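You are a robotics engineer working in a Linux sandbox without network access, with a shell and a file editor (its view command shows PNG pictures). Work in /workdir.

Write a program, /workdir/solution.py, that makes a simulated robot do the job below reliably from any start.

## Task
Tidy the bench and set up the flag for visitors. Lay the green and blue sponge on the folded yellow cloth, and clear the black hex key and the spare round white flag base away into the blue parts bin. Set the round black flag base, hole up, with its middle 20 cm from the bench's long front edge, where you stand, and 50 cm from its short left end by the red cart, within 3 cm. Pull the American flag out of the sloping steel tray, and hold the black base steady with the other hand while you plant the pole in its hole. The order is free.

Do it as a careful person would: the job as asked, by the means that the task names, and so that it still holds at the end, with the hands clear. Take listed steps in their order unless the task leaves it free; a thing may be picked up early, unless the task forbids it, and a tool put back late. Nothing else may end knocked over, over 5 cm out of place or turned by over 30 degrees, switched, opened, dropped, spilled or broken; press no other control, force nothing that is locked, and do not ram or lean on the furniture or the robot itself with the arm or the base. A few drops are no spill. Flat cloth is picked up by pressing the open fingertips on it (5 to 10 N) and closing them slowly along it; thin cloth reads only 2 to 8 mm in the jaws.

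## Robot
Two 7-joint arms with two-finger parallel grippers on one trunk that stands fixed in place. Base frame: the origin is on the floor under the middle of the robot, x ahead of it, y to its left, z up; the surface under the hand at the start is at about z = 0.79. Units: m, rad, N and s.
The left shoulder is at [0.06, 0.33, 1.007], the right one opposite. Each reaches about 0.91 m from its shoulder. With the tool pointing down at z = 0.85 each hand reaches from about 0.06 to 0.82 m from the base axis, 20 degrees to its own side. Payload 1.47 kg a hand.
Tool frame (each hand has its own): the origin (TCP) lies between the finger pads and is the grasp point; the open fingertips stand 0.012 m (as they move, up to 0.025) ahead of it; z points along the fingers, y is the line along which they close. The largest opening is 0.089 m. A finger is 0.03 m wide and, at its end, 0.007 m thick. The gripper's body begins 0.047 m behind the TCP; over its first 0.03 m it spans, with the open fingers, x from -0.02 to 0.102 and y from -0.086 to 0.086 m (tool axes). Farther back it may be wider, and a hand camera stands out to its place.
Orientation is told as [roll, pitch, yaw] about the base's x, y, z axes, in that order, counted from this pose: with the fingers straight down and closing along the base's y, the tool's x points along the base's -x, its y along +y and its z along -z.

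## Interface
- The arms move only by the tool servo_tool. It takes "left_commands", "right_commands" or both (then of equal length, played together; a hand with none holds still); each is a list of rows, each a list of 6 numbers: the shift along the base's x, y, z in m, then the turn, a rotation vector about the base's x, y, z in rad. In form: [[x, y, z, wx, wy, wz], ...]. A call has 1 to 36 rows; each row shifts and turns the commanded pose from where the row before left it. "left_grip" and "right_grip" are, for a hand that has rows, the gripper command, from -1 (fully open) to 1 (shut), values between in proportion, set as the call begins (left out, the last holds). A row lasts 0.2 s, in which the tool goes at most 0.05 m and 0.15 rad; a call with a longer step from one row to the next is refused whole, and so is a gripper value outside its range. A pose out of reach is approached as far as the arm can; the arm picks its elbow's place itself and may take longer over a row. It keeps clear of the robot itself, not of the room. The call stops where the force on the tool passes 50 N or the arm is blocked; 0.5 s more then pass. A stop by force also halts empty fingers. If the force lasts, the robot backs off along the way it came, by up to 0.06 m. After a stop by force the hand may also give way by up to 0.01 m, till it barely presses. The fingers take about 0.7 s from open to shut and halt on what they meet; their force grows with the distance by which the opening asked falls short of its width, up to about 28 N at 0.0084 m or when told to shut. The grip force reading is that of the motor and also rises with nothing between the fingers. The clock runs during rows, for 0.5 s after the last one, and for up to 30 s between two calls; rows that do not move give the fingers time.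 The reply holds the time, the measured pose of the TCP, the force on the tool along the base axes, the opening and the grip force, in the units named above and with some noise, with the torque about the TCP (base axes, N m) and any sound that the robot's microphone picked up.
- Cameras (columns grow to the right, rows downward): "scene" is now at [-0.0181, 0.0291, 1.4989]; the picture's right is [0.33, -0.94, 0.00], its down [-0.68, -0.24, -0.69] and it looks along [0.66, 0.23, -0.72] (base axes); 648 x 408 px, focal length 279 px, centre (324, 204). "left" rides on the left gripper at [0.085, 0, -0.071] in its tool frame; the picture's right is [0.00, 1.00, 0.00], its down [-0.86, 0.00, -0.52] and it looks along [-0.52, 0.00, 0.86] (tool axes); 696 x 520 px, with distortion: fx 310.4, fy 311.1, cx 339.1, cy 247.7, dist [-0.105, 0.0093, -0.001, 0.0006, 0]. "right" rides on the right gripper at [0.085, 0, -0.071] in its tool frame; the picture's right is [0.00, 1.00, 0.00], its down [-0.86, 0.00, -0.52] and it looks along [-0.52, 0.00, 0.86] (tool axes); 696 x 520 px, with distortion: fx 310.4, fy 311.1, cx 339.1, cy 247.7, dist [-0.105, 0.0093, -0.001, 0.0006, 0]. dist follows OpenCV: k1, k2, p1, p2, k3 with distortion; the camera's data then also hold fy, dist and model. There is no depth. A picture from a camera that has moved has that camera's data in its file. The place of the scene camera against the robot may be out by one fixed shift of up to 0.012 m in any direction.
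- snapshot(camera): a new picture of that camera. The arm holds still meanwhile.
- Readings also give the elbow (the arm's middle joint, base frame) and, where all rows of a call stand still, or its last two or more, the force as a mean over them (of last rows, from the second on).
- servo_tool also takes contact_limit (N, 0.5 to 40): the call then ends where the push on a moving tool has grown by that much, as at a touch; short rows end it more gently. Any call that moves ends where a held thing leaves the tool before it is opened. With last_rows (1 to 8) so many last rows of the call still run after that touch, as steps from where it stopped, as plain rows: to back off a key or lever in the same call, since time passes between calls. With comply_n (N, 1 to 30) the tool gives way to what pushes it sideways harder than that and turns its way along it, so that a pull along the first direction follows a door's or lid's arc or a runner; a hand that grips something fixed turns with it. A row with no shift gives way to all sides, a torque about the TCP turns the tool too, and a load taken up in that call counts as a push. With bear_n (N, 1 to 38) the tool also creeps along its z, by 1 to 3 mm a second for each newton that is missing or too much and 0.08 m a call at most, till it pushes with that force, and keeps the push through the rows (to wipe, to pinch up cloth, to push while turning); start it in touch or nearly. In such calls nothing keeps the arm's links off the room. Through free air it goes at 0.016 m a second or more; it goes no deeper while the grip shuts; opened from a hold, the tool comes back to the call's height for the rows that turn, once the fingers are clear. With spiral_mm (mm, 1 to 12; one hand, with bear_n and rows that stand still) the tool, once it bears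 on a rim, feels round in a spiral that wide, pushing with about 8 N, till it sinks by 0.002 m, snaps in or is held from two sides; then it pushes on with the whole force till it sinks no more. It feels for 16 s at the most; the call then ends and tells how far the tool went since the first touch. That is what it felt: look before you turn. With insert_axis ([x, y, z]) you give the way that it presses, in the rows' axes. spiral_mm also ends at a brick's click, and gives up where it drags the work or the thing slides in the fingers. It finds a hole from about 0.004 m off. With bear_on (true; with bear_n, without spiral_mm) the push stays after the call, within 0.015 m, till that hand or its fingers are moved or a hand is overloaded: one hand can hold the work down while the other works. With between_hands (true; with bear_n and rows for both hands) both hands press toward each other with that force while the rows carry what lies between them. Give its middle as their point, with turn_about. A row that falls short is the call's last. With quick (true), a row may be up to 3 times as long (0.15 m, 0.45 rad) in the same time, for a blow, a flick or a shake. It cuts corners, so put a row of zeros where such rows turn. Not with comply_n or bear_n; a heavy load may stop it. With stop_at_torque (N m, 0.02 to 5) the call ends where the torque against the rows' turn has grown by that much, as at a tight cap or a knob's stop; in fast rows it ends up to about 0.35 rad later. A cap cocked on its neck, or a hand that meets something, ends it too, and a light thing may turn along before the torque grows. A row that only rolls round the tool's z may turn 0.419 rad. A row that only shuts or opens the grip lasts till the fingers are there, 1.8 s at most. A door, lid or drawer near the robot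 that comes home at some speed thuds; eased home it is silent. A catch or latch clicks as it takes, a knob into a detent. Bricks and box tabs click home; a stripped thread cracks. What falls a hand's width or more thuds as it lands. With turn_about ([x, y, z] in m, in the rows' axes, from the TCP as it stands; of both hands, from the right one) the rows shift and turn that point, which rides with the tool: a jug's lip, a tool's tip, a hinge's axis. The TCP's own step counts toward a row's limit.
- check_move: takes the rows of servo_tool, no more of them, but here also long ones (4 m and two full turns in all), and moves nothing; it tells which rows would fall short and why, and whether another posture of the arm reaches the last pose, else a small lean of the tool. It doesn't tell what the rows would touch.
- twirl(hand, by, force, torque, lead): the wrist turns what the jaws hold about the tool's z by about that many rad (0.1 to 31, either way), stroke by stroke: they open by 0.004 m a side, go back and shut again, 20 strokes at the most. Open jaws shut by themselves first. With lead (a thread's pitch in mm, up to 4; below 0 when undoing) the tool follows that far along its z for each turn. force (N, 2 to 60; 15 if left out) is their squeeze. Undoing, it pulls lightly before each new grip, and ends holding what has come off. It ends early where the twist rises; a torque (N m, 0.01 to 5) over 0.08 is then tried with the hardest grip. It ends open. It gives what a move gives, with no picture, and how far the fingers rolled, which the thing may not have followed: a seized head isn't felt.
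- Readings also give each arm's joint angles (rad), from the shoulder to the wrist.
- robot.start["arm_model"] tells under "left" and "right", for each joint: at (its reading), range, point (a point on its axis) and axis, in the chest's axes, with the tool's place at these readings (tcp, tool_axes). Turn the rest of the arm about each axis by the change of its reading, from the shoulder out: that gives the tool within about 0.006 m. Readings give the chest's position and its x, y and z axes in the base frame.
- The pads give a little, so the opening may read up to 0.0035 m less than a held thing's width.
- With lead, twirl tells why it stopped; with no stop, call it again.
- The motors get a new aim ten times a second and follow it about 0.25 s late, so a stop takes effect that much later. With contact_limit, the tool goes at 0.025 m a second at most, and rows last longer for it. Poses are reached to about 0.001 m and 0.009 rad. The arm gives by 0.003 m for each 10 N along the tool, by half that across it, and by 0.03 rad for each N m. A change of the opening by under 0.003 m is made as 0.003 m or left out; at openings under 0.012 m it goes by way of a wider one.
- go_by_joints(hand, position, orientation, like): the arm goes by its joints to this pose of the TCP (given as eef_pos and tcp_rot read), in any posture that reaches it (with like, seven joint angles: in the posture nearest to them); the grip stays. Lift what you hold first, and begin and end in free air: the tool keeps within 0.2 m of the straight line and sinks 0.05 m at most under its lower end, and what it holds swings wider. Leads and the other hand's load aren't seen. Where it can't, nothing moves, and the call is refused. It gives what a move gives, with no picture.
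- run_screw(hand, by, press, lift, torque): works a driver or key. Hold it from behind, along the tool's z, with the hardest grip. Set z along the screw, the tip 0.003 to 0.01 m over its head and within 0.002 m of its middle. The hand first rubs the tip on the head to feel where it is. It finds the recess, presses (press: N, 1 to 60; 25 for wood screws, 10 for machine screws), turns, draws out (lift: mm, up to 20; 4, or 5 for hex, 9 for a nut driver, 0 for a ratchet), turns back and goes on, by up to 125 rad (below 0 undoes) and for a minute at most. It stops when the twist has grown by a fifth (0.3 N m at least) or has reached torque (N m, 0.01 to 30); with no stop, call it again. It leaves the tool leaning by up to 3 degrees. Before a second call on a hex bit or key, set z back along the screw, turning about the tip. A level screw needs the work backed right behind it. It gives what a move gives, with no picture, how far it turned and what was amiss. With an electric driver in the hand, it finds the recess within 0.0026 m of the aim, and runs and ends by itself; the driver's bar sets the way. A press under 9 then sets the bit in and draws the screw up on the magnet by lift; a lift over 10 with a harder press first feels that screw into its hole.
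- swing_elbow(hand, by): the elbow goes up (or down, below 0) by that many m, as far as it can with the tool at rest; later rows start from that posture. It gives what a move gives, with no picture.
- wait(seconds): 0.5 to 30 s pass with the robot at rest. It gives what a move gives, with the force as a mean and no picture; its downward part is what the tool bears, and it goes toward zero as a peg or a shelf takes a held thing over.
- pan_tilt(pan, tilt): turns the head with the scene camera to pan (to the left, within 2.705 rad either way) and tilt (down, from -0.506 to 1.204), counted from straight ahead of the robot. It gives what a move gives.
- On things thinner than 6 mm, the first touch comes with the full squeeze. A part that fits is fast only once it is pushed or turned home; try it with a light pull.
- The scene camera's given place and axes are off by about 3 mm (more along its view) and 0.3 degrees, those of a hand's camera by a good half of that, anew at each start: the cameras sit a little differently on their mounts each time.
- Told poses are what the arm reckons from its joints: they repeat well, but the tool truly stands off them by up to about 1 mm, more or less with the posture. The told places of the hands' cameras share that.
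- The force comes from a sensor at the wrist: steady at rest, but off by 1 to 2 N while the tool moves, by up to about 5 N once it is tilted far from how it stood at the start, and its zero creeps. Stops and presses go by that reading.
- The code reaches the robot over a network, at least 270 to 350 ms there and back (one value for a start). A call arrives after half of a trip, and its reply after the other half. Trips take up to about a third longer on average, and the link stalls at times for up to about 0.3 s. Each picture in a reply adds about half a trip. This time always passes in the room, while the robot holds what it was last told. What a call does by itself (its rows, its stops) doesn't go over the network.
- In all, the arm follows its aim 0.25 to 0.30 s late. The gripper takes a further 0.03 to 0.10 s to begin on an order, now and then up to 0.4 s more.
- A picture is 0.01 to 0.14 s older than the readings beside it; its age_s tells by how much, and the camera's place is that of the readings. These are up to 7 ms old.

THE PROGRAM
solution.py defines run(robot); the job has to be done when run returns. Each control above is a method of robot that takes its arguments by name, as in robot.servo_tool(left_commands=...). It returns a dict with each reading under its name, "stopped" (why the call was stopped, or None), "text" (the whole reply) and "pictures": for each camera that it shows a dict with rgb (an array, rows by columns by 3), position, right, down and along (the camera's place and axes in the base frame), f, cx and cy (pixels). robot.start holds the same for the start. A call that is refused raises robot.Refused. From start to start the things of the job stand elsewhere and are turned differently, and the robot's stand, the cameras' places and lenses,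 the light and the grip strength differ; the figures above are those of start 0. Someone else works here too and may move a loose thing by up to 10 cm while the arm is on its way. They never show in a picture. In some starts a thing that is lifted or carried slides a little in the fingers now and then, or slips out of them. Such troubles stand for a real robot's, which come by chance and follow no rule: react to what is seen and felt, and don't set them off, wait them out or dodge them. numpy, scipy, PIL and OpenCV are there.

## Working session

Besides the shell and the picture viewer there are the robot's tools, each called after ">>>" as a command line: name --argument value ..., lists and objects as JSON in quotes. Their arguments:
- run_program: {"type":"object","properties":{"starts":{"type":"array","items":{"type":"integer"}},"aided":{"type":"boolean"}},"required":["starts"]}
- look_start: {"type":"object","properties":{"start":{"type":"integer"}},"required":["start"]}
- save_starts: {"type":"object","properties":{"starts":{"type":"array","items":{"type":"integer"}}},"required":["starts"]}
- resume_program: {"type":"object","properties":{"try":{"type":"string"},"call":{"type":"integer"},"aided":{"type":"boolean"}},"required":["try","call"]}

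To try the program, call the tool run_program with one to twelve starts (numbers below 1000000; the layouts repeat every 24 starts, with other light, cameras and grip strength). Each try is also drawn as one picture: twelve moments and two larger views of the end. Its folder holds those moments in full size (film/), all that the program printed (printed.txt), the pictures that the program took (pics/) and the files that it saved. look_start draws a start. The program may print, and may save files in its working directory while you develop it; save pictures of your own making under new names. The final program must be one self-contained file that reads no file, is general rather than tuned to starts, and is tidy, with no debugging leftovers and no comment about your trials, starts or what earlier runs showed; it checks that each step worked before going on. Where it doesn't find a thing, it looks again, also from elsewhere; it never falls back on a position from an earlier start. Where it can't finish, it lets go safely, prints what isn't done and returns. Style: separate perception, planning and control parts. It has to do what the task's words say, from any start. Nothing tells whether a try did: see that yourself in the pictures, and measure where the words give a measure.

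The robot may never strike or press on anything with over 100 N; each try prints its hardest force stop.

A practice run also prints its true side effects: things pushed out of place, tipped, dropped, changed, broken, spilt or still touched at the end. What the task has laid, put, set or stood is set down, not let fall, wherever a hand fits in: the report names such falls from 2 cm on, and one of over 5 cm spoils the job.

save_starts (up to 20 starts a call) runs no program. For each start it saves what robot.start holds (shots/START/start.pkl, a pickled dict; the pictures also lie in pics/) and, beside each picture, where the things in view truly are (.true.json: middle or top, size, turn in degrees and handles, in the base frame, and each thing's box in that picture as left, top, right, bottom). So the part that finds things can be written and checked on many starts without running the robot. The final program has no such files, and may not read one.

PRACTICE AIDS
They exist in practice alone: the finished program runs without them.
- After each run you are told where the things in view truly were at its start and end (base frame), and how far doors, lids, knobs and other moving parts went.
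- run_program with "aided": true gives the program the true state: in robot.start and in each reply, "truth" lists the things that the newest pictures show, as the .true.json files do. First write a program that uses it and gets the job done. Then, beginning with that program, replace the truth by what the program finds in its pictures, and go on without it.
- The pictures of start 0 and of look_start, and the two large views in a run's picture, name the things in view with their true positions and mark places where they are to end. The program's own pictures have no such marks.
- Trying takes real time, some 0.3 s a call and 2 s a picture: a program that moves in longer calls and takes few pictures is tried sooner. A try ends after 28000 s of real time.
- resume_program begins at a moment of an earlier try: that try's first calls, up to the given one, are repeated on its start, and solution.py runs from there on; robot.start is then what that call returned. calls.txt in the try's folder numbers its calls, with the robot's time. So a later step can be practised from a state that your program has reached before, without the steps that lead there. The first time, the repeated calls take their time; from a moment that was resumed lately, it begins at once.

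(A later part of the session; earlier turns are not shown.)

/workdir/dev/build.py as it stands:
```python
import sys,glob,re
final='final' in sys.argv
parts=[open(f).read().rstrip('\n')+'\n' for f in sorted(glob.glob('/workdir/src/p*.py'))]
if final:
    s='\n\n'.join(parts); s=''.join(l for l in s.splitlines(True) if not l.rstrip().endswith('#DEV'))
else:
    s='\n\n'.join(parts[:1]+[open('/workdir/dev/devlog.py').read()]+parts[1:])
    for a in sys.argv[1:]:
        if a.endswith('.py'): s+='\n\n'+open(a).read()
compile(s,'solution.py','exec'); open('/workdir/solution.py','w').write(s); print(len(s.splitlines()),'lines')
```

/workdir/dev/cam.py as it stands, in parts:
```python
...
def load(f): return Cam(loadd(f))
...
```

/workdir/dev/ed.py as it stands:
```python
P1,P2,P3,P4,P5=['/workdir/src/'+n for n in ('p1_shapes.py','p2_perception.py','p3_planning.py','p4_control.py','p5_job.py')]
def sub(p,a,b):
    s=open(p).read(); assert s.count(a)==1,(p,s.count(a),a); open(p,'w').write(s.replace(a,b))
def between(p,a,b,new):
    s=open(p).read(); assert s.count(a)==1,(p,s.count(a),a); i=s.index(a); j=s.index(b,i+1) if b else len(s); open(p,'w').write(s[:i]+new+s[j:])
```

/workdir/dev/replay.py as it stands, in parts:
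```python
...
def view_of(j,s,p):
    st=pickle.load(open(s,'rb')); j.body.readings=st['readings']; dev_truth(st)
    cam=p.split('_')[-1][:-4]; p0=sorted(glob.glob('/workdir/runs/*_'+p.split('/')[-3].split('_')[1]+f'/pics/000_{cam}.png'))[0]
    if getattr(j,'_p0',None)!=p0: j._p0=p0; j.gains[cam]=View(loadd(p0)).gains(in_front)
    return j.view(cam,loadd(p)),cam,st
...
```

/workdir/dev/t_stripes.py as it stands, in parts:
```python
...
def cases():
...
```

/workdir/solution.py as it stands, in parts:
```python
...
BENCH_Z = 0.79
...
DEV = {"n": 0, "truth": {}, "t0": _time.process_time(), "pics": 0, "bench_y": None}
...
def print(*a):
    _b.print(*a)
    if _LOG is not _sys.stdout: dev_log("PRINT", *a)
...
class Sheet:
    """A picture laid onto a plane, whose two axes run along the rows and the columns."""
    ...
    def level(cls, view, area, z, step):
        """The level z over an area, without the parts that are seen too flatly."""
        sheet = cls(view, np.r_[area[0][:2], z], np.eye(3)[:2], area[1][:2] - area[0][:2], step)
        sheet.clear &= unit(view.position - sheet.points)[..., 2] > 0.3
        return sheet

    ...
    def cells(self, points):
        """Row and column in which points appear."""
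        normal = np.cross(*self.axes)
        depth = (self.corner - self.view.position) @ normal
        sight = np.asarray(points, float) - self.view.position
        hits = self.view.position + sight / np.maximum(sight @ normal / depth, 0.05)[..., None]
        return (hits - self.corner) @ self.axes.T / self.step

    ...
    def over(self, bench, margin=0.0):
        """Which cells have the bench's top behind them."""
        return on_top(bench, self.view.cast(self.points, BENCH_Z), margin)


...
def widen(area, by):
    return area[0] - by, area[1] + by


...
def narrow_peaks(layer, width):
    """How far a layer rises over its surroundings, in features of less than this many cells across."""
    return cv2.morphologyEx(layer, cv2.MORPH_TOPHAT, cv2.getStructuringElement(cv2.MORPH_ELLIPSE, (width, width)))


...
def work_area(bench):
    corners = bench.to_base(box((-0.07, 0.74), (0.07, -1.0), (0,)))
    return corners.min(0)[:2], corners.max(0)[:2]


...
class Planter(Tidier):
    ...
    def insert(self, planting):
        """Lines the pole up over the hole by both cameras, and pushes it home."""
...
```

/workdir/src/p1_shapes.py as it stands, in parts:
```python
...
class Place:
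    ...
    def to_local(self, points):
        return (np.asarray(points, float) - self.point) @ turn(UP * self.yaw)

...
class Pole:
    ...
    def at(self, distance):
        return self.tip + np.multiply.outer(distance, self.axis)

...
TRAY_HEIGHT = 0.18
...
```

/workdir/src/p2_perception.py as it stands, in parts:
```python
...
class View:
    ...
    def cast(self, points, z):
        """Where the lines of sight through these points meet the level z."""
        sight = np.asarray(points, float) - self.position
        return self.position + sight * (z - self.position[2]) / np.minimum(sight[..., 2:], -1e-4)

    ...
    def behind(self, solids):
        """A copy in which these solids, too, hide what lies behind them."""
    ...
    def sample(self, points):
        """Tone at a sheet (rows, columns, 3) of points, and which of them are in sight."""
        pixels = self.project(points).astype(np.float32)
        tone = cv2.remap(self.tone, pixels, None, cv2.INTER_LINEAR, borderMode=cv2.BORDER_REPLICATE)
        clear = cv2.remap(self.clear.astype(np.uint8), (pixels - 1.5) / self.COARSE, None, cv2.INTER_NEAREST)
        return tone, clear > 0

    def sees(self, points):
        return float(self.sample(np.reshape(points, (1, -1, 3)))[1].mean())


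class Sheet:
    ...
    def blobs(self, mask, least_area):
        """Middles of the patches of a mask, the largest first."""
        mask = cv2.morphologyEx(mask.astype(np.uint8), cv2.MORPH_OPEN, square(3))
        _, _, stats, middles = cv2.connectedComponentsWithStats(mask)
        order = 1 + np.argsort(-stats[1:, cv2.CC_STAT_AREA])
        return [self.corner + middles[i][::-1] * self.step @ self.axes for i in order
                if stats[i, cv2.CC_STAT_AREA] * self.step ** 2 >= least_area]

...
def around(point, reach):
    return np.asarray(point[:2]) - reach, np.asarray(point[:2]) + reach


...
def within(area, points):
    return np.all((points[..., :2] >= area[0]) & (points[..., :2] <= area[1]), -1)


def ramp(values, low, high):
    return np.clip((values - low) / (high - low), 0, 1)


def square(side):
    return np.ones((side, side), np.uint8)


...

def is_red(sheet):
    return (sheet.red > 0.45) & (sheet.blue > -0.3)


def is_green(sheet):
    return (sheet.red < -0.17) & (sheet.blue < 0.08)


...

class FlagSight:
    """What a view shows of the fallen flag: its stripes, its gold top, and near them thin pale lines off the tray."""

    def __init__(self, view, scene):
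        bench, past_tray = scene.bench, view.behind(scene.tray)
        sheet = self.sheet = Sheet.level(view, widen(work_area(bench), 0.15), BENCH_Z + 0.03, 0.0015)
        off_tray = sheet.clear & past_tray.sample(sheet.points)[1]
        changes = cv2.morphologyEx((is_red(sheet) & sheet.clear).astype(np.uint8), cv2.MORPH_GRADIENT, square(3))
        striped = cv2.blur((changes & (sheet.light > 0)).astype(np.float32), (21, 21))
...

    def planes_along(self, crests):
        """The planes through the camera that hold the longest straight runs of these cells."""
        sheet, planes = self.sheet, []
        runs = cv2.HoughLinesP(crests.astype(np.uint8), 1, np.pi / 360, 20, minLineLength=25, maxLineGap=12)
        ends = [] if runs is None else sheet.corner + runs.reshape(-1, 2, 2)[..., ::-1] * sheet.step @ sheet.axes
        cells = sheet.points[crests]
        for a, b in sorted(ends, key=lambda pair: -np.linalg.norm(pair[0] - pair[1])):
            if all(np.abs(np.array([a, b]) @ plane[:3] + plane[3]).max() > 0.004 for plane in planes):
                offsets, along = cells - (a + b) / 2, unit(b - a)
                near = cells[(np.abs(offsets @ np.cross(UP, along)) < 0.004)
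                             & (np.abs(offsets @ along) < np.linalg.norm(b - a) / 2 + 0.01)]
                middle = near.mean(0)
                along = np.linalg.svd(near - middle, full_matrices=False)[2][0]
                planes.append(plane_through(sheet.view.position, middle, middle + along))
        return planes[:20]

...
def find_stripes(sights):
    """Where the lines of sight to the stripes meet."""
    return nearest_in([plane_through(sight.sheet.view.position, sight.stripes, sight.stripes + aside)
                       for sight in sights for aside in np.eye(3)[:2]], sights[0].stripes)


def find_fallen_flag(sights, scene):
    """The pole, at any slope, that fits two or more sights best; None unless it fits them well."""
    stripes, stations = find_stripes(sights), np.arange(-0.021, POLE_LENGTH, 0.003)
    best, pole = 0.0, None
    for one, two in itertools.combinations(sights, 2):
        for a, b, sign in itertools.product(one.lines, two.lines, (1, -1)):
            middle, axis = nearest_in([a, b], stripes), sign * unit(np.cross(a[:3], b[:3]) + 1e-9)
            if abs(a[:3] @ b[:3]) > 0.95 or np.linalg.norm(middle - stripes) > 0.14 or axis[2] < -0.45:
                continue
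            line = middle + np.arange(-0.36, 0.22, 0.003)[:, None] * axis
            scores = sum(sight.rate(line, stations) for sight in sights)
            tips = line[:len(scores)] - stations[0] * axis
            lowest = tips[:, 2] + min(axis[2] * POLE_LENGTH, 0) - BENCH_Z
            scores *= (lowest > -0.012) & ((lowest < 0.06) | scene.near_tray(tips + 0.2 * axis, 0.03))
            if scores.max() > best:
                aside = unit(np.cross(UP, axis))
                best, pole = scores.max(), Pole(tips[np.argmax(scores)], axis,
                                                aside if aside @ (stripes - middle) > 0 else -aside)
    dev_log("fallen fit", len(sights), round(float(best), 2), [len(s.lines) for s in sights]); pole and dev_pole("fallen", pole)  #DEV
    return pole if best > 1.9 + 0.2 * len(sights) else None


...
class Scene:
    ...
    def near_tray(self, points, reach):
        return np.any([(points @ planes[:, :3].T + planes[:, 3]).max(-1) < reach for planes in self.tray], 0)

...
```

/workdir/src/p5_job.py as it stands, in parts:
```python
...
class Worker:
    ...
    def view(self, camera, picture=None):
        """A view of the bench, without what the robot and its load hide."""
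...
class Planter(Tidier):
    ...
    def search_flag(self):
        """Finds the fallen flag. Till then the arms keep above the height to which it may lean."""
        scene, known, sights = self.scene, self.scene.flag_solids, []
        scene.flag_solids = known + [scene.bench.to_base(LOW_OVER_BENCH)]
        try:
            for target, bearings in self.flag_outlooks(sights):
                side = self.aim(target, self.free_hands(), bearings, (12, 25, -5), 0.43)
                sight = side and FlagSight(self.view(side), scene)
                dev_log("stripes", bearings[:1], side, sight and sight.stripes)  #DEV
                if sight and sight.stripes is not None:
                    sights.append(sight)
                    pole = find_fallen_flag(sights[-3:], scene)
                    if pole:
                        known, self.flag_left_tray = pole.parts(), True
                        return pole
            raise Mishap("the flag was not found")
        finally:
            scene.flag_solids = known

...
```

View /tmp/m.png

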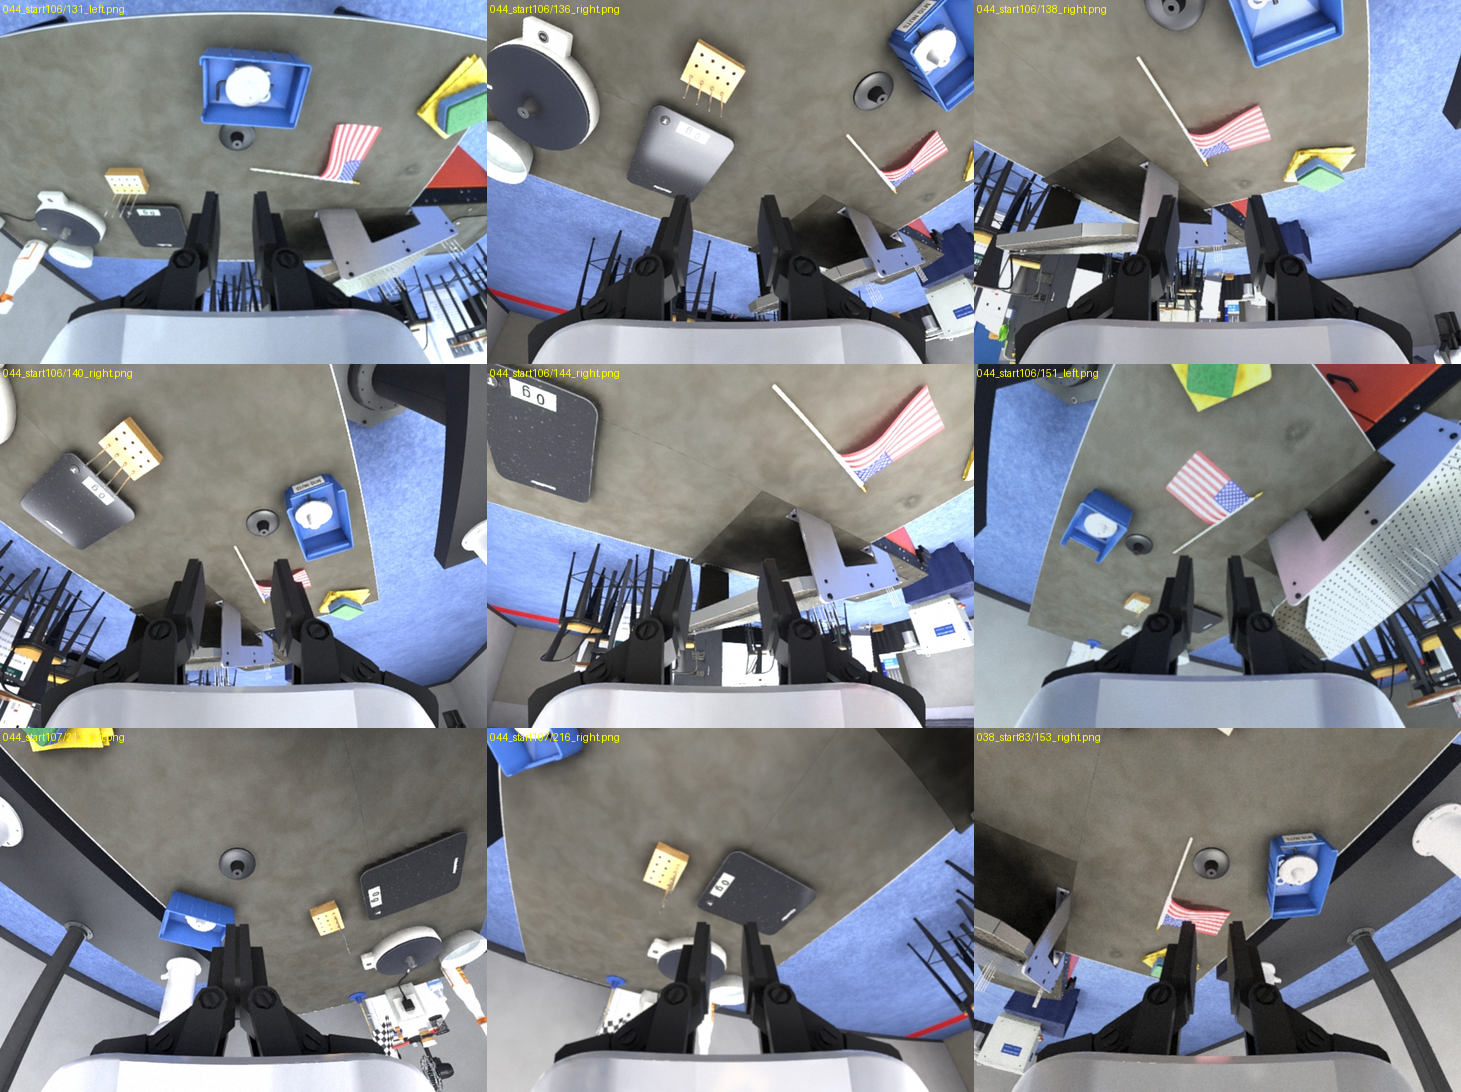

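```bash
cd /workdir; cat > /tmp/t2.py <<'EOF'
import sys,os; os.environ['DEVOUT']='1'
sys.path.insert(0,'/workdir/dev'); from t_stripes import *
out=[]
for d,n,s,p,j in cases():
    S.DEV['truth'].pop('flag',None)
    v,cam,st=view_of(j,s,p); t=S.DEV['truth'].get('flag')
    sh=Sheet.level(v, widen(work_area(j.scene.bench), 0.15), BENCH_Z + 0.03, 0.0015)
    c=None if not t else sh.cells(np.array(t['centre']))
    out.append(dict(p=p,n=n,light=sh.light.astype(np.float16),red=sh.red.astype(np.float16),blue=sh.blue.astype(np.float16),clear=sh.clear,over=sh.over(j.scene.bench,-0.15),c=c,glare=v.glare))
pickle.dump(out,open('/tmp/sheets.pkl','wb'))
EOF
python3 /tmp/t2.py; ls -la /tmp/sheets.pkl; cat > /tmp/t3.py <<'EOF'
import pickle,numpy as np,cv2,sys
sys.path.insert(0,'/workdir'); import os; os.environ['DEVOUT']='1'
from solution import narrow_peaks,ramp,square
D=pickle.load(open('/tmp/sheets.pkl','rb'))
def striped(light,red,blue,clear):
    r=cv2.blur(red,(2,2))
    lines=(narrow_peaks(r,13)>0.08)&(red>0.13)&(blue>-0.12-0.3*red)
    gaps=(narrow_peaks(-r,13)>0.08)&(light>0.15)&(blue>-0.2)&(blue<0.3)
    return np.minimum(*(cv2.blur(np.float32(m&clear),(21,21)) for m in (lines,gaps)))
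res=[]
for d in D:
    L,R,B=(np.float32(d[k]) for k in('light','red','blue')); s=striped(L,R,B,d['clear'])*d['over']
    yy,xx=np.indices(s.shape); near=np.zeros(s.shape,bool) if d['c'] is None else np.hypot(yy-d['c'][0],xx-d['c'][1])<(190 if '05' in d['p'][14:17] else 130)
    a=[(s[near]>t).sum()*0.0225 for t in(0.1,0.15,0.2)]; b=[(s[~near]>t).sum()*0.0225 for t in(0.1,0.15,0.2)]
    res.append((d['p'][14:],np.round(a,1),np.round(b,1)))
for r in sorted(res,key=lambda r:r[1][1])[:36]: print(*r)
print()
for r in sorted(res,key=lambda r:-r[2][0])[:12]: print(*r)
print(np.percentile([r[1][1] for r in res],(20,50,80)))
EOF
python3 /tmp/t3.py
```

```text
-rw-r--r-- 1 agent agent 1259133728 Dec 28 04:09 /tmp/sheets.pkl
044_start106/pics/140_right.png [0. 0. 0.] [0. 0. 0.]
044_start106/pics/188_right.png [0. 0. 0.] [0. 0. 0.]
044_start107/pics/213_left.png [0. 0. 0.] [0. 0. 0.]
044_start107/pics/216_right.png [0. 0. 0.] [0. 0. 0.]
044_start107/pics/249_left.png [0. 0. 0.] [0. 0. 0.]
044_start107/pics/253_right.png [0. 0. 0.] [0. 0. 0.]
044_start107/pics/285_left.png [0. 0. 0.] [0. 0. 0.]
044_start107/pics/288_right.png [0. 0. 0.] [0. 0. 0.]
052_start107/pics/144_right.png [0. 0. 0.] [0. 0. 0.]
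052_start107/pics/146_right.png [0. 0. 0.] [0. 0. 0.]
052_start107/pics/151_right.png [0. 0. 0.] [0. 0. 0.]
052_start107/pics/153_right.png [0. 0. 0.] [0. 0. 0.]
053_start107/pics/144_right.png [0. 0. 0.] [0. 0. 0.]
053_start107/pics/146_right.png [0. 0. 0.] [0. 0. 0.]
054_start107/pics/145_right.png [0. 0. 0.] [0. 0. 0.]
054_start107/pics/148_right.png [0. 0. 0.] [0. 0. 0.]
052_start107/pics/148_right.png [8.5 3.1 0.8] [0. 0. 0.]
035_start53/pics/136_right.png [7.1 3.5 0. ] [0. 0. 0.]
053_start107/pics/154_left.png [17.5  7.2  3.2] [0. 0. 0.]
044_start107/pics/219_left.png [22.2 16.6 12.6] [0. 0. 0.]
044_start107/pics/292_left.png [22.7 17.5 13.5] [0. 0. 0.]
044_start107/pics/256_left.png [24.  18.9 14.8] [0. 0. 0.]
035_start53/pics/131_left.png [39.  19.6 12.4] [0. 0. 0.]
054_start107/pics/158_left.png [36.4 27.2 21.2] [0. 0. 0.]
044_start106/pics/144_right.png [64.6 38.6 24.5] [0. 0. 0.]
044_start106/pics/186_right.png [57.1 40.6 20.8] [0. 0. 0.]
044_start107/pics/258_left.png [53.  45.1 38.5] [0. 0. 0.]
044_start107/pics/237_left.png [53.3 45.3 38.4] [0. 0. 0.]
044_start107/pics/294_left.png [53.  45.3 38.8] [0. 0. 0.]
044_start107/pics/177_left.png [53.4 45.7 38.8] [0. 0. 0.]
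044_start107/pics/273_left.png [53.6 45.7 39.1] [0. 0. 0.]
044_start107/pics/197_left.png [53.7 45.8 39.3] [0. 0. 0.]
044_start107/pics/182_left.png [53.7 46.  39.5] [0. 0. 0.]
044_start107/pics/221_left.png [54.1 46.2 39.6] [0. 0. 0.]
044_start107/pics/157_left.png [54.4 46.4 39.5] [0. 0. 0.]
044_start107/pics/143_left.png [54.7 46.7 40.1] [0. 0. 0.]

035_start53/pics/145_left.png [127.2 117.4 108.2] [7.7 4.5 0. ]
053_start107/pics/152_left.png [224.8 212.3 201.1] [5.9 0.  0. ]
044_start106/pics/148_left.png [89.1 79.3 70.9] [5.1 2.6 0.7]
044_start106/pics/195_left.png [90.3 80.8 71.7] [4.9 2.4 0.7]
044_start106/pics/157_left.png [127.8 117.7 108. ] [3.7 1.2 0. ]
044_start106/pics/203_left.png [127.  116.6 107.2] [3.6 1.1 0. ]
053_start107/pics/150_left.png [98.1 86.6 76.4] [1.8 0.8 0.1]
035_start53/pics/131_left.png [39.  19.6 12.4] [0. 0. 0.]
035_start53/pics/136_right.png [7.1 3.5 0. ] [0. 0. 0.]
035_start53/pics/140_left.png [115.9 105.7  96. ] [0. 0. 0.]
035_start53/pics/143_left.png [144.  133.3 122.8] [0. 0. 0.]
035_start53/pics/168_left.png [84.5 71.8 62.3] [0. 0. 0.]
[55.1 93.1 99.5]
```

```bash
cd /workdir; rm /tmp/sheets.pkl; cat > /tmp/e4.py <<'EOF'
import sys; sys.path.insert(0,'/workdir/dev')
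from ed import *
between(P2,'def is_red(sheet):','def is_green','')
between(P2,'class FlagSight:','    def planes_along','''def stripiness(sheet):
    """How densely reddish lines and pale gaps lie together round each cell."""
    red = cv2.blur(sheet.red, (2, 2))
    lines = (narrow_peaks(red, 13) > 0.08) & (sheet.red > 0.13) & (sheet.blue > -0.12 - 0.3 * sheet.red)
    gaps = (narrow_peaks(-red, 13) > 0.08) & (sheet.light > 0.15) & (np.abs(sheet.blue - 0.05) < 0.25)
    return np.minimum(*(cv2.blur(np.float32(mask & sheet.clear), (21, 21)) for mask in (lines, gaps)))


class FlagSight:
    """What a view shows of the fallen flag: its stripes, and off the tray its gold top and thin pale lines."""

    def __init__(self, view, scene):
        bench, past_tray = scene.bench, view.behind(scene.tray)
        sheet = self.sheet = Sheet.level(view, widen(work_area(bench), 0.2), BENCH_Z + 0.03, 0.0015)
        striped, clear = stripiness(sheet), sheet.clear & past_tray.sample(sheet.points)[1]
        weakest_colour = sheet.light - (sheet.red + sheet.blue) / 3 + np.minimum(np.minimum(sheet.red, sheet.blue), 0)
        bench_edge = sheet.over(bench, -0.008) & ~sheet.over(bench, 0.008)
        pale = narrow_peaks(weakest_colour, 11) * ((striped < 0.1) & (np.abs(sheet.red) < 0.25) & ~bench_edge)
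        gold = narrow_peaks(ramp(-sheet.blue, 0.4, 0.7) * (np.abs(sheet.red - 0.31) < 0.28), 17)
        self.marks = [np.where(clear, mark, np.nan) for mark in (
            ramp(pale, 0.1, 0.35), cv2.dilate(gold, square(4)), cv2.dilate(ramp(striped, 0.1, 0.2), square(31)))]
        self.stripes, self.lines = None, []
        for middle in sheet.blobs(striped > 0.15, 0.0006)[:1]:
            crests = (pale > 0.2) & (pale > 0.8 * cv2.dilate(pale, square(3))) & clear
            self.lines = self.planes_along(crests & within(around(middle, 0.3), sheet.points))
            self.stripes = middle if past_tray.sees(middle) else view.cast(middle, BENCH_Z + TRAY_HEIGHT)

''')
sub(P2,'def find_fallen_flag(sights, scene):','def find_fallen_flag(sights):')
sub(P2,'''((lowest < 0.06) | scene.near_tray(tips + 0.2 * axis, 0.03))''','(lowest < 0.06)')
sub(P5,'find_fallen_flag(sights[-3:], scene)','find_fallen_flag(sights[-3:])')
EOF
python3 /tmp/e4.py; python3 dev/build.py dev/exp16.py; cat > dev/t_fallen2.py <<'EOF'
# the fallen-flag fit over all past search sequences
import sys,os; os.environ['DEVOUT']='1'
sys.path.insert(0,'/workdir/dev'); from t_stripes import *
last=None; use=[]; scores=[]; S.dev_log=lambda *a: scores.append(a[2]) if a[0]=='fallen fit' else None; S.dev_pole=lambda *a:None
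part=int(sys.argv[1]); tot=[0,0,0]
for d,n,s,p,j in cases():
    if sum(map(ord,d))%2!=part: continue
    S.DEV['truth'].pop('flag',None)
    v,cam,st=view_of(j,s,p); t=S.DEV['truth'].get('flag')
    if not t: continue
    key=(d,tuple(np.round(t['centre'],2)))
    if last is None or key[0]!=last[0] or np.abs(np.subtract(key[1],last[1])).max()>0.015: use=[]
    last=key; sg=FlagSight(v,j.scene)
    if sg.stripes is None: continue
    use.append(sg)
    if len(use)<2: continue
    pole=find_fallen_flag(use[-3:]); e=pole and ((pole.at(.139)-t['centre'])*1e3).round(0)
    bad=pole and (np.abs(e).max()>12 or abs(np.degrees(np.arccos(pole.axis[2]))-t['tilt'])>6)
    print(d[14:],n,len(use),scores[-1],'BAD' if bad else 'ok' if pole else 'no',e,'stripes',j.scene.bench.to_local(find_stripes(use[-3:])).round(3),flush=True)
    tot[2 if bad else 0 if pole else 1]+=1
    if pole: use=[]
print(tot)
EOF
(python3 dev/t_fallen2.py 0 > /tmp/f0.txt &) ; python3 dev/t_fallen2.py 1 > /tmp/f1.txt; sleep 30; cat /tmp/f0.txt /tmp/f1.txt
```

```text
2725 lines
035_start53 11 2 0.15 no None stripes [ 0.337 -0.133 -0.008]
035_start53 13 3 1.43 no None stripes [ 0.336 -0.159  0.01 ]
035_start53 15 4 3.85 ok [ 1. -1. -3.] stripes [ 0.342 -0.166  0.007]
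035_start53 39 2 2.33 ok [ 1. -6.  4.] stripes [ 0.095 -0.593  0.011]
035_start53 58 2 1.88 no None stripes [ 0.438 -0.4    0.012]
035_start53 60 3 3.23 ok [1. 3. 1.] stripes [ 0.438 -0.398  0.014]
035_start53 84 2 1.69 no None stripes [ 0.202 -0.791  0.001]
035_start53 86 3 3.09 ok [2. 1. 4.] stripes [ 0.202 -0.782  0.01 ]
035_start53 106 2 1.61 no None stripes [ 0.397 -0.584  0.038]
035_start53 110 3 3.69 ok [-1.  3.  1.] stripes [ 0.395 -0.586  0.034]
035_start53 128 2 2.52 ok [-2.  2. -1.] stripes [ 0.369 -0.416  0.028]
035_start53 146 2 2.42 ok [-2.  1. -1.] stripes [ 0.36  -0.42   0.012]
037_start8 21 2 2.76 ok [-1.  2. -2.] stripes [ 0.319 -0.454  0.013]
037_start8 44 2 2.64 ok [ 1.  1. -2.] stripes [ 0.281 -0.285  0.007]
037_start8 64 2 2.99 ok [ 2.  0. -2.] stripes [ 0.348 -0.35   0.023]
037_start8 84 2 2.73 ok [-1.  0. -2.] stripes [ 0.3   -0.428  0.014]
037_start8 107 2 2.38 ok [ 0.  0. -2.] stripes [ 0.251 -0.31   0.009]
037_start8 125 2 2.66 ok [ 1.  1. -1.] stripes [ 0.311 -0.121  0.041]
037_start8 144 2 2.4 ok [-0.  1. -2.] stripes [ 0.324 -0.572  0.031]
037_start8 165 2 0.53 no None stripes [ 0.266 -0.381  0.012]
037_start8 168 3 3.71 ok [-1.  2. -2.] stripes [ 0.264 -0.381  0.009]
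038_start74 161 2 1.04 no None stripes [ 0.159 -0.695  0.007]
038_start74 165 3 2.36 no None stripes [ 0.16  -0.696  0.004]
038_start74 169 4 2.68 ok [-2. -3. -4.] stripes [ 0.16  -0.695  0.006]
038_start83 126 2 0.67 no None stripes [ 0.152 -0.393  0.035]
038_start83 128 3 0.88 no None stripes [ 0.148 -0.371  0.019]
038_start83 132 4 3.48 ok [ 0. -3. -0.] stripes [ 0.144 -0.364  0.016]
041_start74 38 2 2.25 no None stripes [ 0.109 -0.572  0.015]
041_start74 43 3 2.66 ok [-2. -0.  3.] stripes [ 0.109 -0.571  0.02 ]
044_start107 112 2 2.58 ok [-0. -0. -0.] stripes [ 0.397 -0.087  0.016]
044_start107 124 2 0.34 no None stripes [ 0.402 -0.089  0.009]
044_start107 126 3 1.1 no None stripes [ 0.402 -0.087  0.01 ]
044_start107 128 4 4.0 ok [-1. -2.  0.] stripes [ 0.401 -0.086  0.012]
044_start107 141 2 0.34 no None stripes [ 0.401 -0.089  0.009]
044_start107 143 3 1.08 no None stripes [ 0.402 -0.087  0.01 ]
044_start107 145 4 3.96 ok [-1. -2.  0.] stripes [ 0.401 -0.086  0.012]
044_start107 158 2 0.36 no None stripes [ 0.402 -0.089  0.009]
044_start107 160 3 1.19 no None stripes [ 0.402 -0.087  0.01 ]
044_start107 162 4 4.01 ok [-1. -2.  2.] stripes [ 0.401 -0.086  0.012]
044_start107 180 2 1.74 no None stripes [ 0.387 -0.094  0.021]
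044_start107 182 3 2.96 ok [-1. -0.  2.] stripes [ 0.389 -0.093  0.028]
044_start107 194 2 2.04 no None stripes [ 0.403 -0.09   0.008]
044_start107 196 3 3.3 ok [-2. -3.  5.] stripes [ 0.403 -0.088  0.01 ]
044_start107 213 2 1.76 no None stripes [ 0.388 -0.093  0.023]
044_start107 215 3 2.94 ok [-1. -2.  3.] stripes [ 0.391 -0.093  0.027]
044_start107 227 2 2.02 no None stripes [ 0.403 -0.089  0.008]
044_start107 229 3 3.24 ok [-3. -5.  6.] stripes [ 0.403 -0.088  0.01 ]
044_start107 246 2 1.78 no None stripes [ 0.388 -0.094  0.022]
044_start107 248 3 2.98 ok [-1.  0.  3.] stripes [ 0.39  -0.093  0.027]
053_start107 12 2 0.0 no None stripes [ 0.526 -0.128  0.159]
053_start107 14 3 0.0 no None stripes [ 0.532 -0.106  0.163]
053_start107 16 4 0.0 no None stripes [ 0.508 -0.122  0.169]
055_start107 11 2 0.95 no None stripes [ 0.362 -0.109  0.006]
055_start107 13 3 0.92 no None stripes [ 0.361 -0.107  0.006]
055_start107 15 4 3.09 ok [-0. -3.  2.] stripes [ 0.362 -0.106  0.008]
[28, 27, 0]
036_start8 21 2 1.9 no None stripes [ 0.309 -0.505  0.011]
036_start8 24 3 2.92 ok [-1.  2. -2.] stripes [ 0.309 -0.506  0.011]
036_start8 32 2 1.77 no None stripes [ 0.309 -0.505  0.011]
036_start8 35 3 2.8 ok [-2.  2. -2.] stripes [ 0.309 -0.505  0.011]
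036_start8 42 2 0.77 no None stripes [ 0.309 -0.504  0.011]
036_start8 44 3 2.46 no None stripes [ 0.31  -0.505  0.01 ]
036_start8 49 4 2.97 ok [-1.  2. -2.] stripes [ 0.31  -0.505  0.009]
036_start8 55 2 1.87 no None stripes [ 0.31  -0.505  0.011]
036_start8 76 2 2.12 no None stripes [ 0.335 -0.444  0.018]
036_start8 79 3 3.66 ok [ 1.  0. -3.] stripes [ 0.335 -0.446  0.016]
036_start8 101 2 2.1 no None stripes [ 0.461 -0.422  0.013]
036_start8 104 3 3.57 ok [ 2.  1. -2.] stripes [ 0.46  -0.422  0.013]
036_start8 125 2 2.12 no None stripes [ 0.464 -0.422  0.014]
036_start8 128 3 3.57 ok [-1.  3. -1.] stripes [ 0.465 -0.422  0.012]
036_start8 149 2 2.28 no None stripes [ 0.466 -0.421  0.013]
036_start8 152 3 3.75 ok [ 1. -0. -1.] stripes [ 0.467 -0.422  0.012]
036_start8 174 2 2.17 no None stripes [ 0.465 -0.421  0.013]
036_start8 177 3 3.65 ok [-1.  2. -2.] stripes [ 0.466 -0.422  0.012]
036_start8 200 2 2.63 ok [ 0.  0. -2.] stripes [ 0.467 -0.423  0.012]
036_start8 224 2 2.32 ok [ 2.  0. -2.] stripes [ 0.466 -0.422  0.012]
036_start8 247 2 2.15 no None stripes [ 0.466 -0.42   0.013]
036_start8 250 3 3.61 ok [-0.  2. -2.] stripes [ 0.466 -0.421  0.012]
036_start8 271 2 2.12 no None stripes [ 0.466 -0.422  0.013]
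036_start8 274 3 3.59 ok [-1.  2. -2.] stripes [ 0.466 -0.423  0.012]
036_start8 295 2 2.1 no None stripes [ 0.466 -0.422  0.013]
036_start8 298 3 3.58 ok [-1.  1. -2.] stripes [ 0.466 -0.423  0.012]
036_start8 319 2 2.27 no None stripes [ 0.464 -0.422  0.013]
036_start8 322 3 3.74 ok [ 1.  0. -2.] stripes [ 0.464 -0.422  0.013]
036_start8 343 2 2.27 no None stripes [ 0.465 -0.422  0.014]
036_start8 346 3 3.75 ok [-1.  2. -1.] stripes [ 0.466 -0.422  0.012]
036_start8 367 2 2.15 no None stripes [ 0.466 -0.424  0.013]
036_start8 370 3 3.62 ok [-1.  2. -2.] stripes [ 0.467 -0.424  0.012]
036_start8 392 2 2.08 no None stripes [ 0.465 -0.422  0.014]
036_start8 395 3 3.57 ok [-1.  2. -1.] stripes [ 0.466 -0.423  0.012]
036_start8 416 2 2.11 no None stripes [ 0.467 -0.423  0.013]
036_start8 419 3 3.6 ok [-0.  1. -1.] stripes [ 0.468 -0.424  0.012]
036_start8 442 2 2.8 ok [ 0.  1. -1.] stripes [ 0.466 -0.423  0.013]
036_start8 465 2 2.22 no None stripes [ 0.464 -0.421  0.013]
036_start8 468 3 3.7 ok [-0.  1. -2.] stripes [ 0.465 -0.422  0.012]
036_start8 489 2 2.14 no None stripes [ 0.467 -0.42   0.013]
036_start8 492 3 3.63 ok [-0.  2. -1.] stripes [ 0.467 -0.42   0.012]
036_start8 513 2 2.09 no None stripes [ 0.466 -0.421  0.013]
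036_start8 516 3 3.59 ok [-1.  1. -1.] stripes [ 0.467 -0.422  0.012]
036_start8 537 2 2.16 no None stripes [ 0.466 -0.422  0.013]
036_start8 540 3 3.65 ok [-1.  2. -2.] stripes [ 0.467 -0.423  0.012]
036_start8 561 2 2.03 no None stripes [ 0.466 -0.421  0.014]
036_start8 564 3 3.51 ok [-1.  1. -1.] stripes [ 0.467 -0.422  0.012]
036_start8 586 2 2.29 no None stripes [ 0.466 -0.421  0.013]
036_start8 589 3 3.78 ok [-0.  2.  0.] stripes [ 0.467 -0.422  0.012]
036_start8 610 2 2.12 no None stripes [ 0.467 -0.421  0.013]
036_start8 613 3 3.61 ok [-0.  1. -1.] stripes [ 0.468 -0.422  0.012]
036_start8 634 2 2.1 no None stripes [ 0.465 -0.422  0.014]
036_start8 637 3 3.6 ok [-1.  2. -1.] stripes [ 0.466 -0.423  0.012]
036_start8 659 2 2.05 no None stripes [ 0.465 -0.422  0.013]
036_start8 662 3 3.53 ok [-1.  1. -2.] stripes [ 0.466 -0.422  0.012]
038_start75 186 2 2.4 ok [-1. -1.  0.] stripes [ 0.34  -0.467  0.018]
038_start75 205 2 2.22 no None stripes [ 0.346 -0.475  0.016]
038_start75 208 3 3.42 ok [-2. -0.  1.] stripes [ 0.346 -0.475  0.016]
038_start75 233 2 2.11 no None stripes [ 0.175 -0.38   0.013]
038_start75 236 3 3.17 ok [-1.  0.  2.] stripes [ 0.175 -0.38   0.013]
042_start74 31 2 2.67 ok [ 1. -4. -3.] stripes [ 0.031 -0.58   0.023]
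044_start106 107 2 2.07 no None stripes [ 0.232 -0.274  0.007]
044_start106 109 3 3.2 ok [ 1.  0. -1.] stripes [ 0.232 -0.274  0.007]
044_start106 118 2 0.0 no None stripes [ 0.254 -0.274 -0.012]
044_start106 120 3 3.38 ok [ 2. -4. -2.] stripes [ 0.249 -0.279 -0.007]
044_start106 126 2 0.94 no None stripes [ 0.231 -0.275  0.011]
044_start106 128 3 1.71 no None stripes [ 0.231 -0.275  0.012]
044_start106 131 4 3.41 ok [-2. -2.  4.] stripes [ 0.231 -0.275  0.011]
044_start106 149 2 2.09 no None stripes [ 0.233 -0.277  0.008]
044_start106 151 3 3.1 ok [ 1. -2.  1.] stripes [ 0.237 -0.287  0.01 ]
044_start106 160 2 0.0 no None stripes [ 0.247 -0.274  0.008]
044_start106 162 3 3.44 ok [ 2. -2. -3.] stripes [ 0.243 -0.276  0.009]
044_start106 167 2 0.92 no None stripes [ 0.233 -0.276  0.011]
044_start106 169 3 1.93 no None stripes [ 0.233 -0.277  0.012]
044_start106 172 4 3.4 ok [-3. -1.  4.] stripes [ 0.233 -0.277  0.011]
050_start107 7 2 1.79 no None stripes [ 0.388 -0.134  0.006]
050_start107 9 3 2.81 ok [-0. -2.  0.] stripes [ 0.389 -0.133  0.006]
050_start107 26 2 1.59 no None stripes [ 0.373 -0.135  0.007]
050_start107 28 3 2.44 no None stripes [ 0.374 -0.135  0.007]
050_start107 30 4 2.97 ok [ 0. -0.  0.] stripes [ 0.377 -0.134  0.006]
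052_start107 11 2 0.0 no None stripes [ 0.48  -0.057  0.136]
052_start107 18 3 0.0 no None stripes [ 0.484 -0.075  0.146]
052_start107 21 4 0.0 no None stripes [ 0.502 -0.079  0.143]
052_start107 24 5 0.0 no None stripes [ 0.519 -0.082  0.139]
054_start107 15 2 0.0 no None stripes [0.463 0.005 0.14 ]
054_start107 17 3 0.0 no None stripes [0.465 0.002 0.141]
054_start107 19 4 0.0 no None stripes [ 0.458 -0.003  0.149]
[40, 47, 0]
```

```bash
cd /workdir; python3 - <<'EOF'
import json,glob,numpy as np,collections
C=collections.Counter()
for d in glob.glob('shots/*'):
    T=[]
    for f in glob.glob(d+'/pics/*.true.json'):
        t=json.load(open(f)); T+= t['things'] if isinstance(t,dict) else t
    b=[t for t in T if t['name']=='demo bench']
    if not b: continue
    c=np.array(b[0].get('top') or b[0]['centre']); a=np.radians(b[0]['yaw']+90); R=np.array([[np.cos(a),-np.sin(a)],[np.sin(a),np.cos(a)]])
    for t in T:
        if 'pin' in t['name'] and 'block' not in t['name']:
            l=(np.array(t['centre'][:2])-c[:2])@R+(0.38,-0.69); C[(t['name'],round(l[0]/0.01),round(l[1]/0.016),round(t['centre'][2]-0.79,2),tuple(t['size']),t.get('tilt'))]+=1
for k,v in sorted(C.items()): print(k,v)
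EOF
```

```text
('locating pin', 34, -48, 0.05, (0.005, 0.005, 0.097), 0) 12
('locating pin', 34, -47, 0.05, (0.005, 0.005, 0.097), 0) 18
('locating pin', 34, -46, 0.05, (0.005, 0.005, 0.097), 0) 21
('locating pin', 34, -44, 0.05, (0.005, 0.005, 0.097), 0) 18
('locating pin', 37, -43, 0.05, (0.005, 0.005, 0.097), 0) 3
('locating pin', 37, -42, 0.05, (0.005, 0.005, 0.097), 0) 3
```

```bash
cd /workdir; python3 - <<'EOF'
import json,glob,numpy as np,collections,pickle
C=collections.defaultdict(set)
for d in glob.glob('runs/0[345]*'):
    k=int(d.split('start')[-1])%24
    T=[]
    for f in glob.glob(f'shots/{k}/pics/*.true.json'):
        t=json.load(open(f)); T+= t['things'] if isinstance(t,dict) else t
    b=[t for t in T if t['name']=='demo bench']
    if not b: continue
    c=np.array(b[0].get('top') or b[0]['centre']); a=np.radians(b[0]['yaw']+90); R=np.array([[np.cos(a),-np.sin(a)],[np.sin(a),np.cos(a)]])
    for s in glob.glob(d+'/state_*.pkl'):
        tr=pickle.load(open(s,'rb')).get('truth')
        if not tr: continue
        things = tr["things"] if isinstance(tr, dict) and "things" in tr else tr
        if isinstance(things, dict): things = [t for v in things.values() for t in (v["things"] if isinstance(v, dict) else v)]
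        for t in things:
            if isinstance(t,dict) and t['name']=='locating pin' and t['centre'][2]>0.87:
                l=(np.array(t['centre'][:2])-c[:2])@R+(0.38,-0.69); C[(round(l[0],2),round(l[1],2),round(t['centre'][2]-0.79,2),t.get('tilt'))].add(k)
for k,v in sorted(C.items()): print(k,sorted(v))
EOF
```

```text
(np.float64(0.47), np.float64(0.06), 0.11, 13) [0, 1, 2, 3, 4, 5, 6, 7, 8, 9, 10, 11]
(np.float64(0.47), np.float64(0.08), 0.11, 13) [0, 1, 2, 3, 4, 5, 6, 7, 8, 9, 10, 11]
(np.float64(0.47), np.float64(0.09), 0.11, 13) [9, 11]
(np.float64(0.47), np.float64(0.1), 0.11, 13) [0, 1, 3, 4, 5, 6, 7, 8, 10]
(np.float64(0.47), np.float64(0.11), 0.1, 13) [0, 1, 3, 4, 5, 6, 7, 8, 9, 10, 11]
(np.float64(0.53), np.float64(-0.18), 0.18, 13) [0, 1, 2, 3, 4, 5, 6, 7, 8, 9, 10, 11]
(np.float64(0.53), np.float64(-0.17), 0.18, 13) [11]
(np.float64(0.54), np.float64(-0.17), 0.18, 13) [11]
(np.float64(0.57), np.float64(-0.11), 0.16, 13) [0, 1, 2, 3, 4, 5, 6, 7, 8, 9, 10, 11]
(np.float64(0.57), np.float64(-0.1), 0.16, 13) [0, 1, 2, 3, 4, 5, 6, 7, 8, 9, 10, 11]
(np.float64(0.57), np.float64(-0.08), 0.15, 13) [0, 1, 2, 3, 4, 5, 6, 7, 8, 9, 10, 11]
(np.float64(0.57), np.float64(-0.06), 0.15, 13) [0, 1, 2, 3, 4, 5, 6, 7, 8, 9, 10, 11]
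(np.float64(0.57), np.float64(-0.05), 0.14, 13) [0, 1, 2, 3, 4, 5, 6, 7, 8, 9, 10, 11]
```

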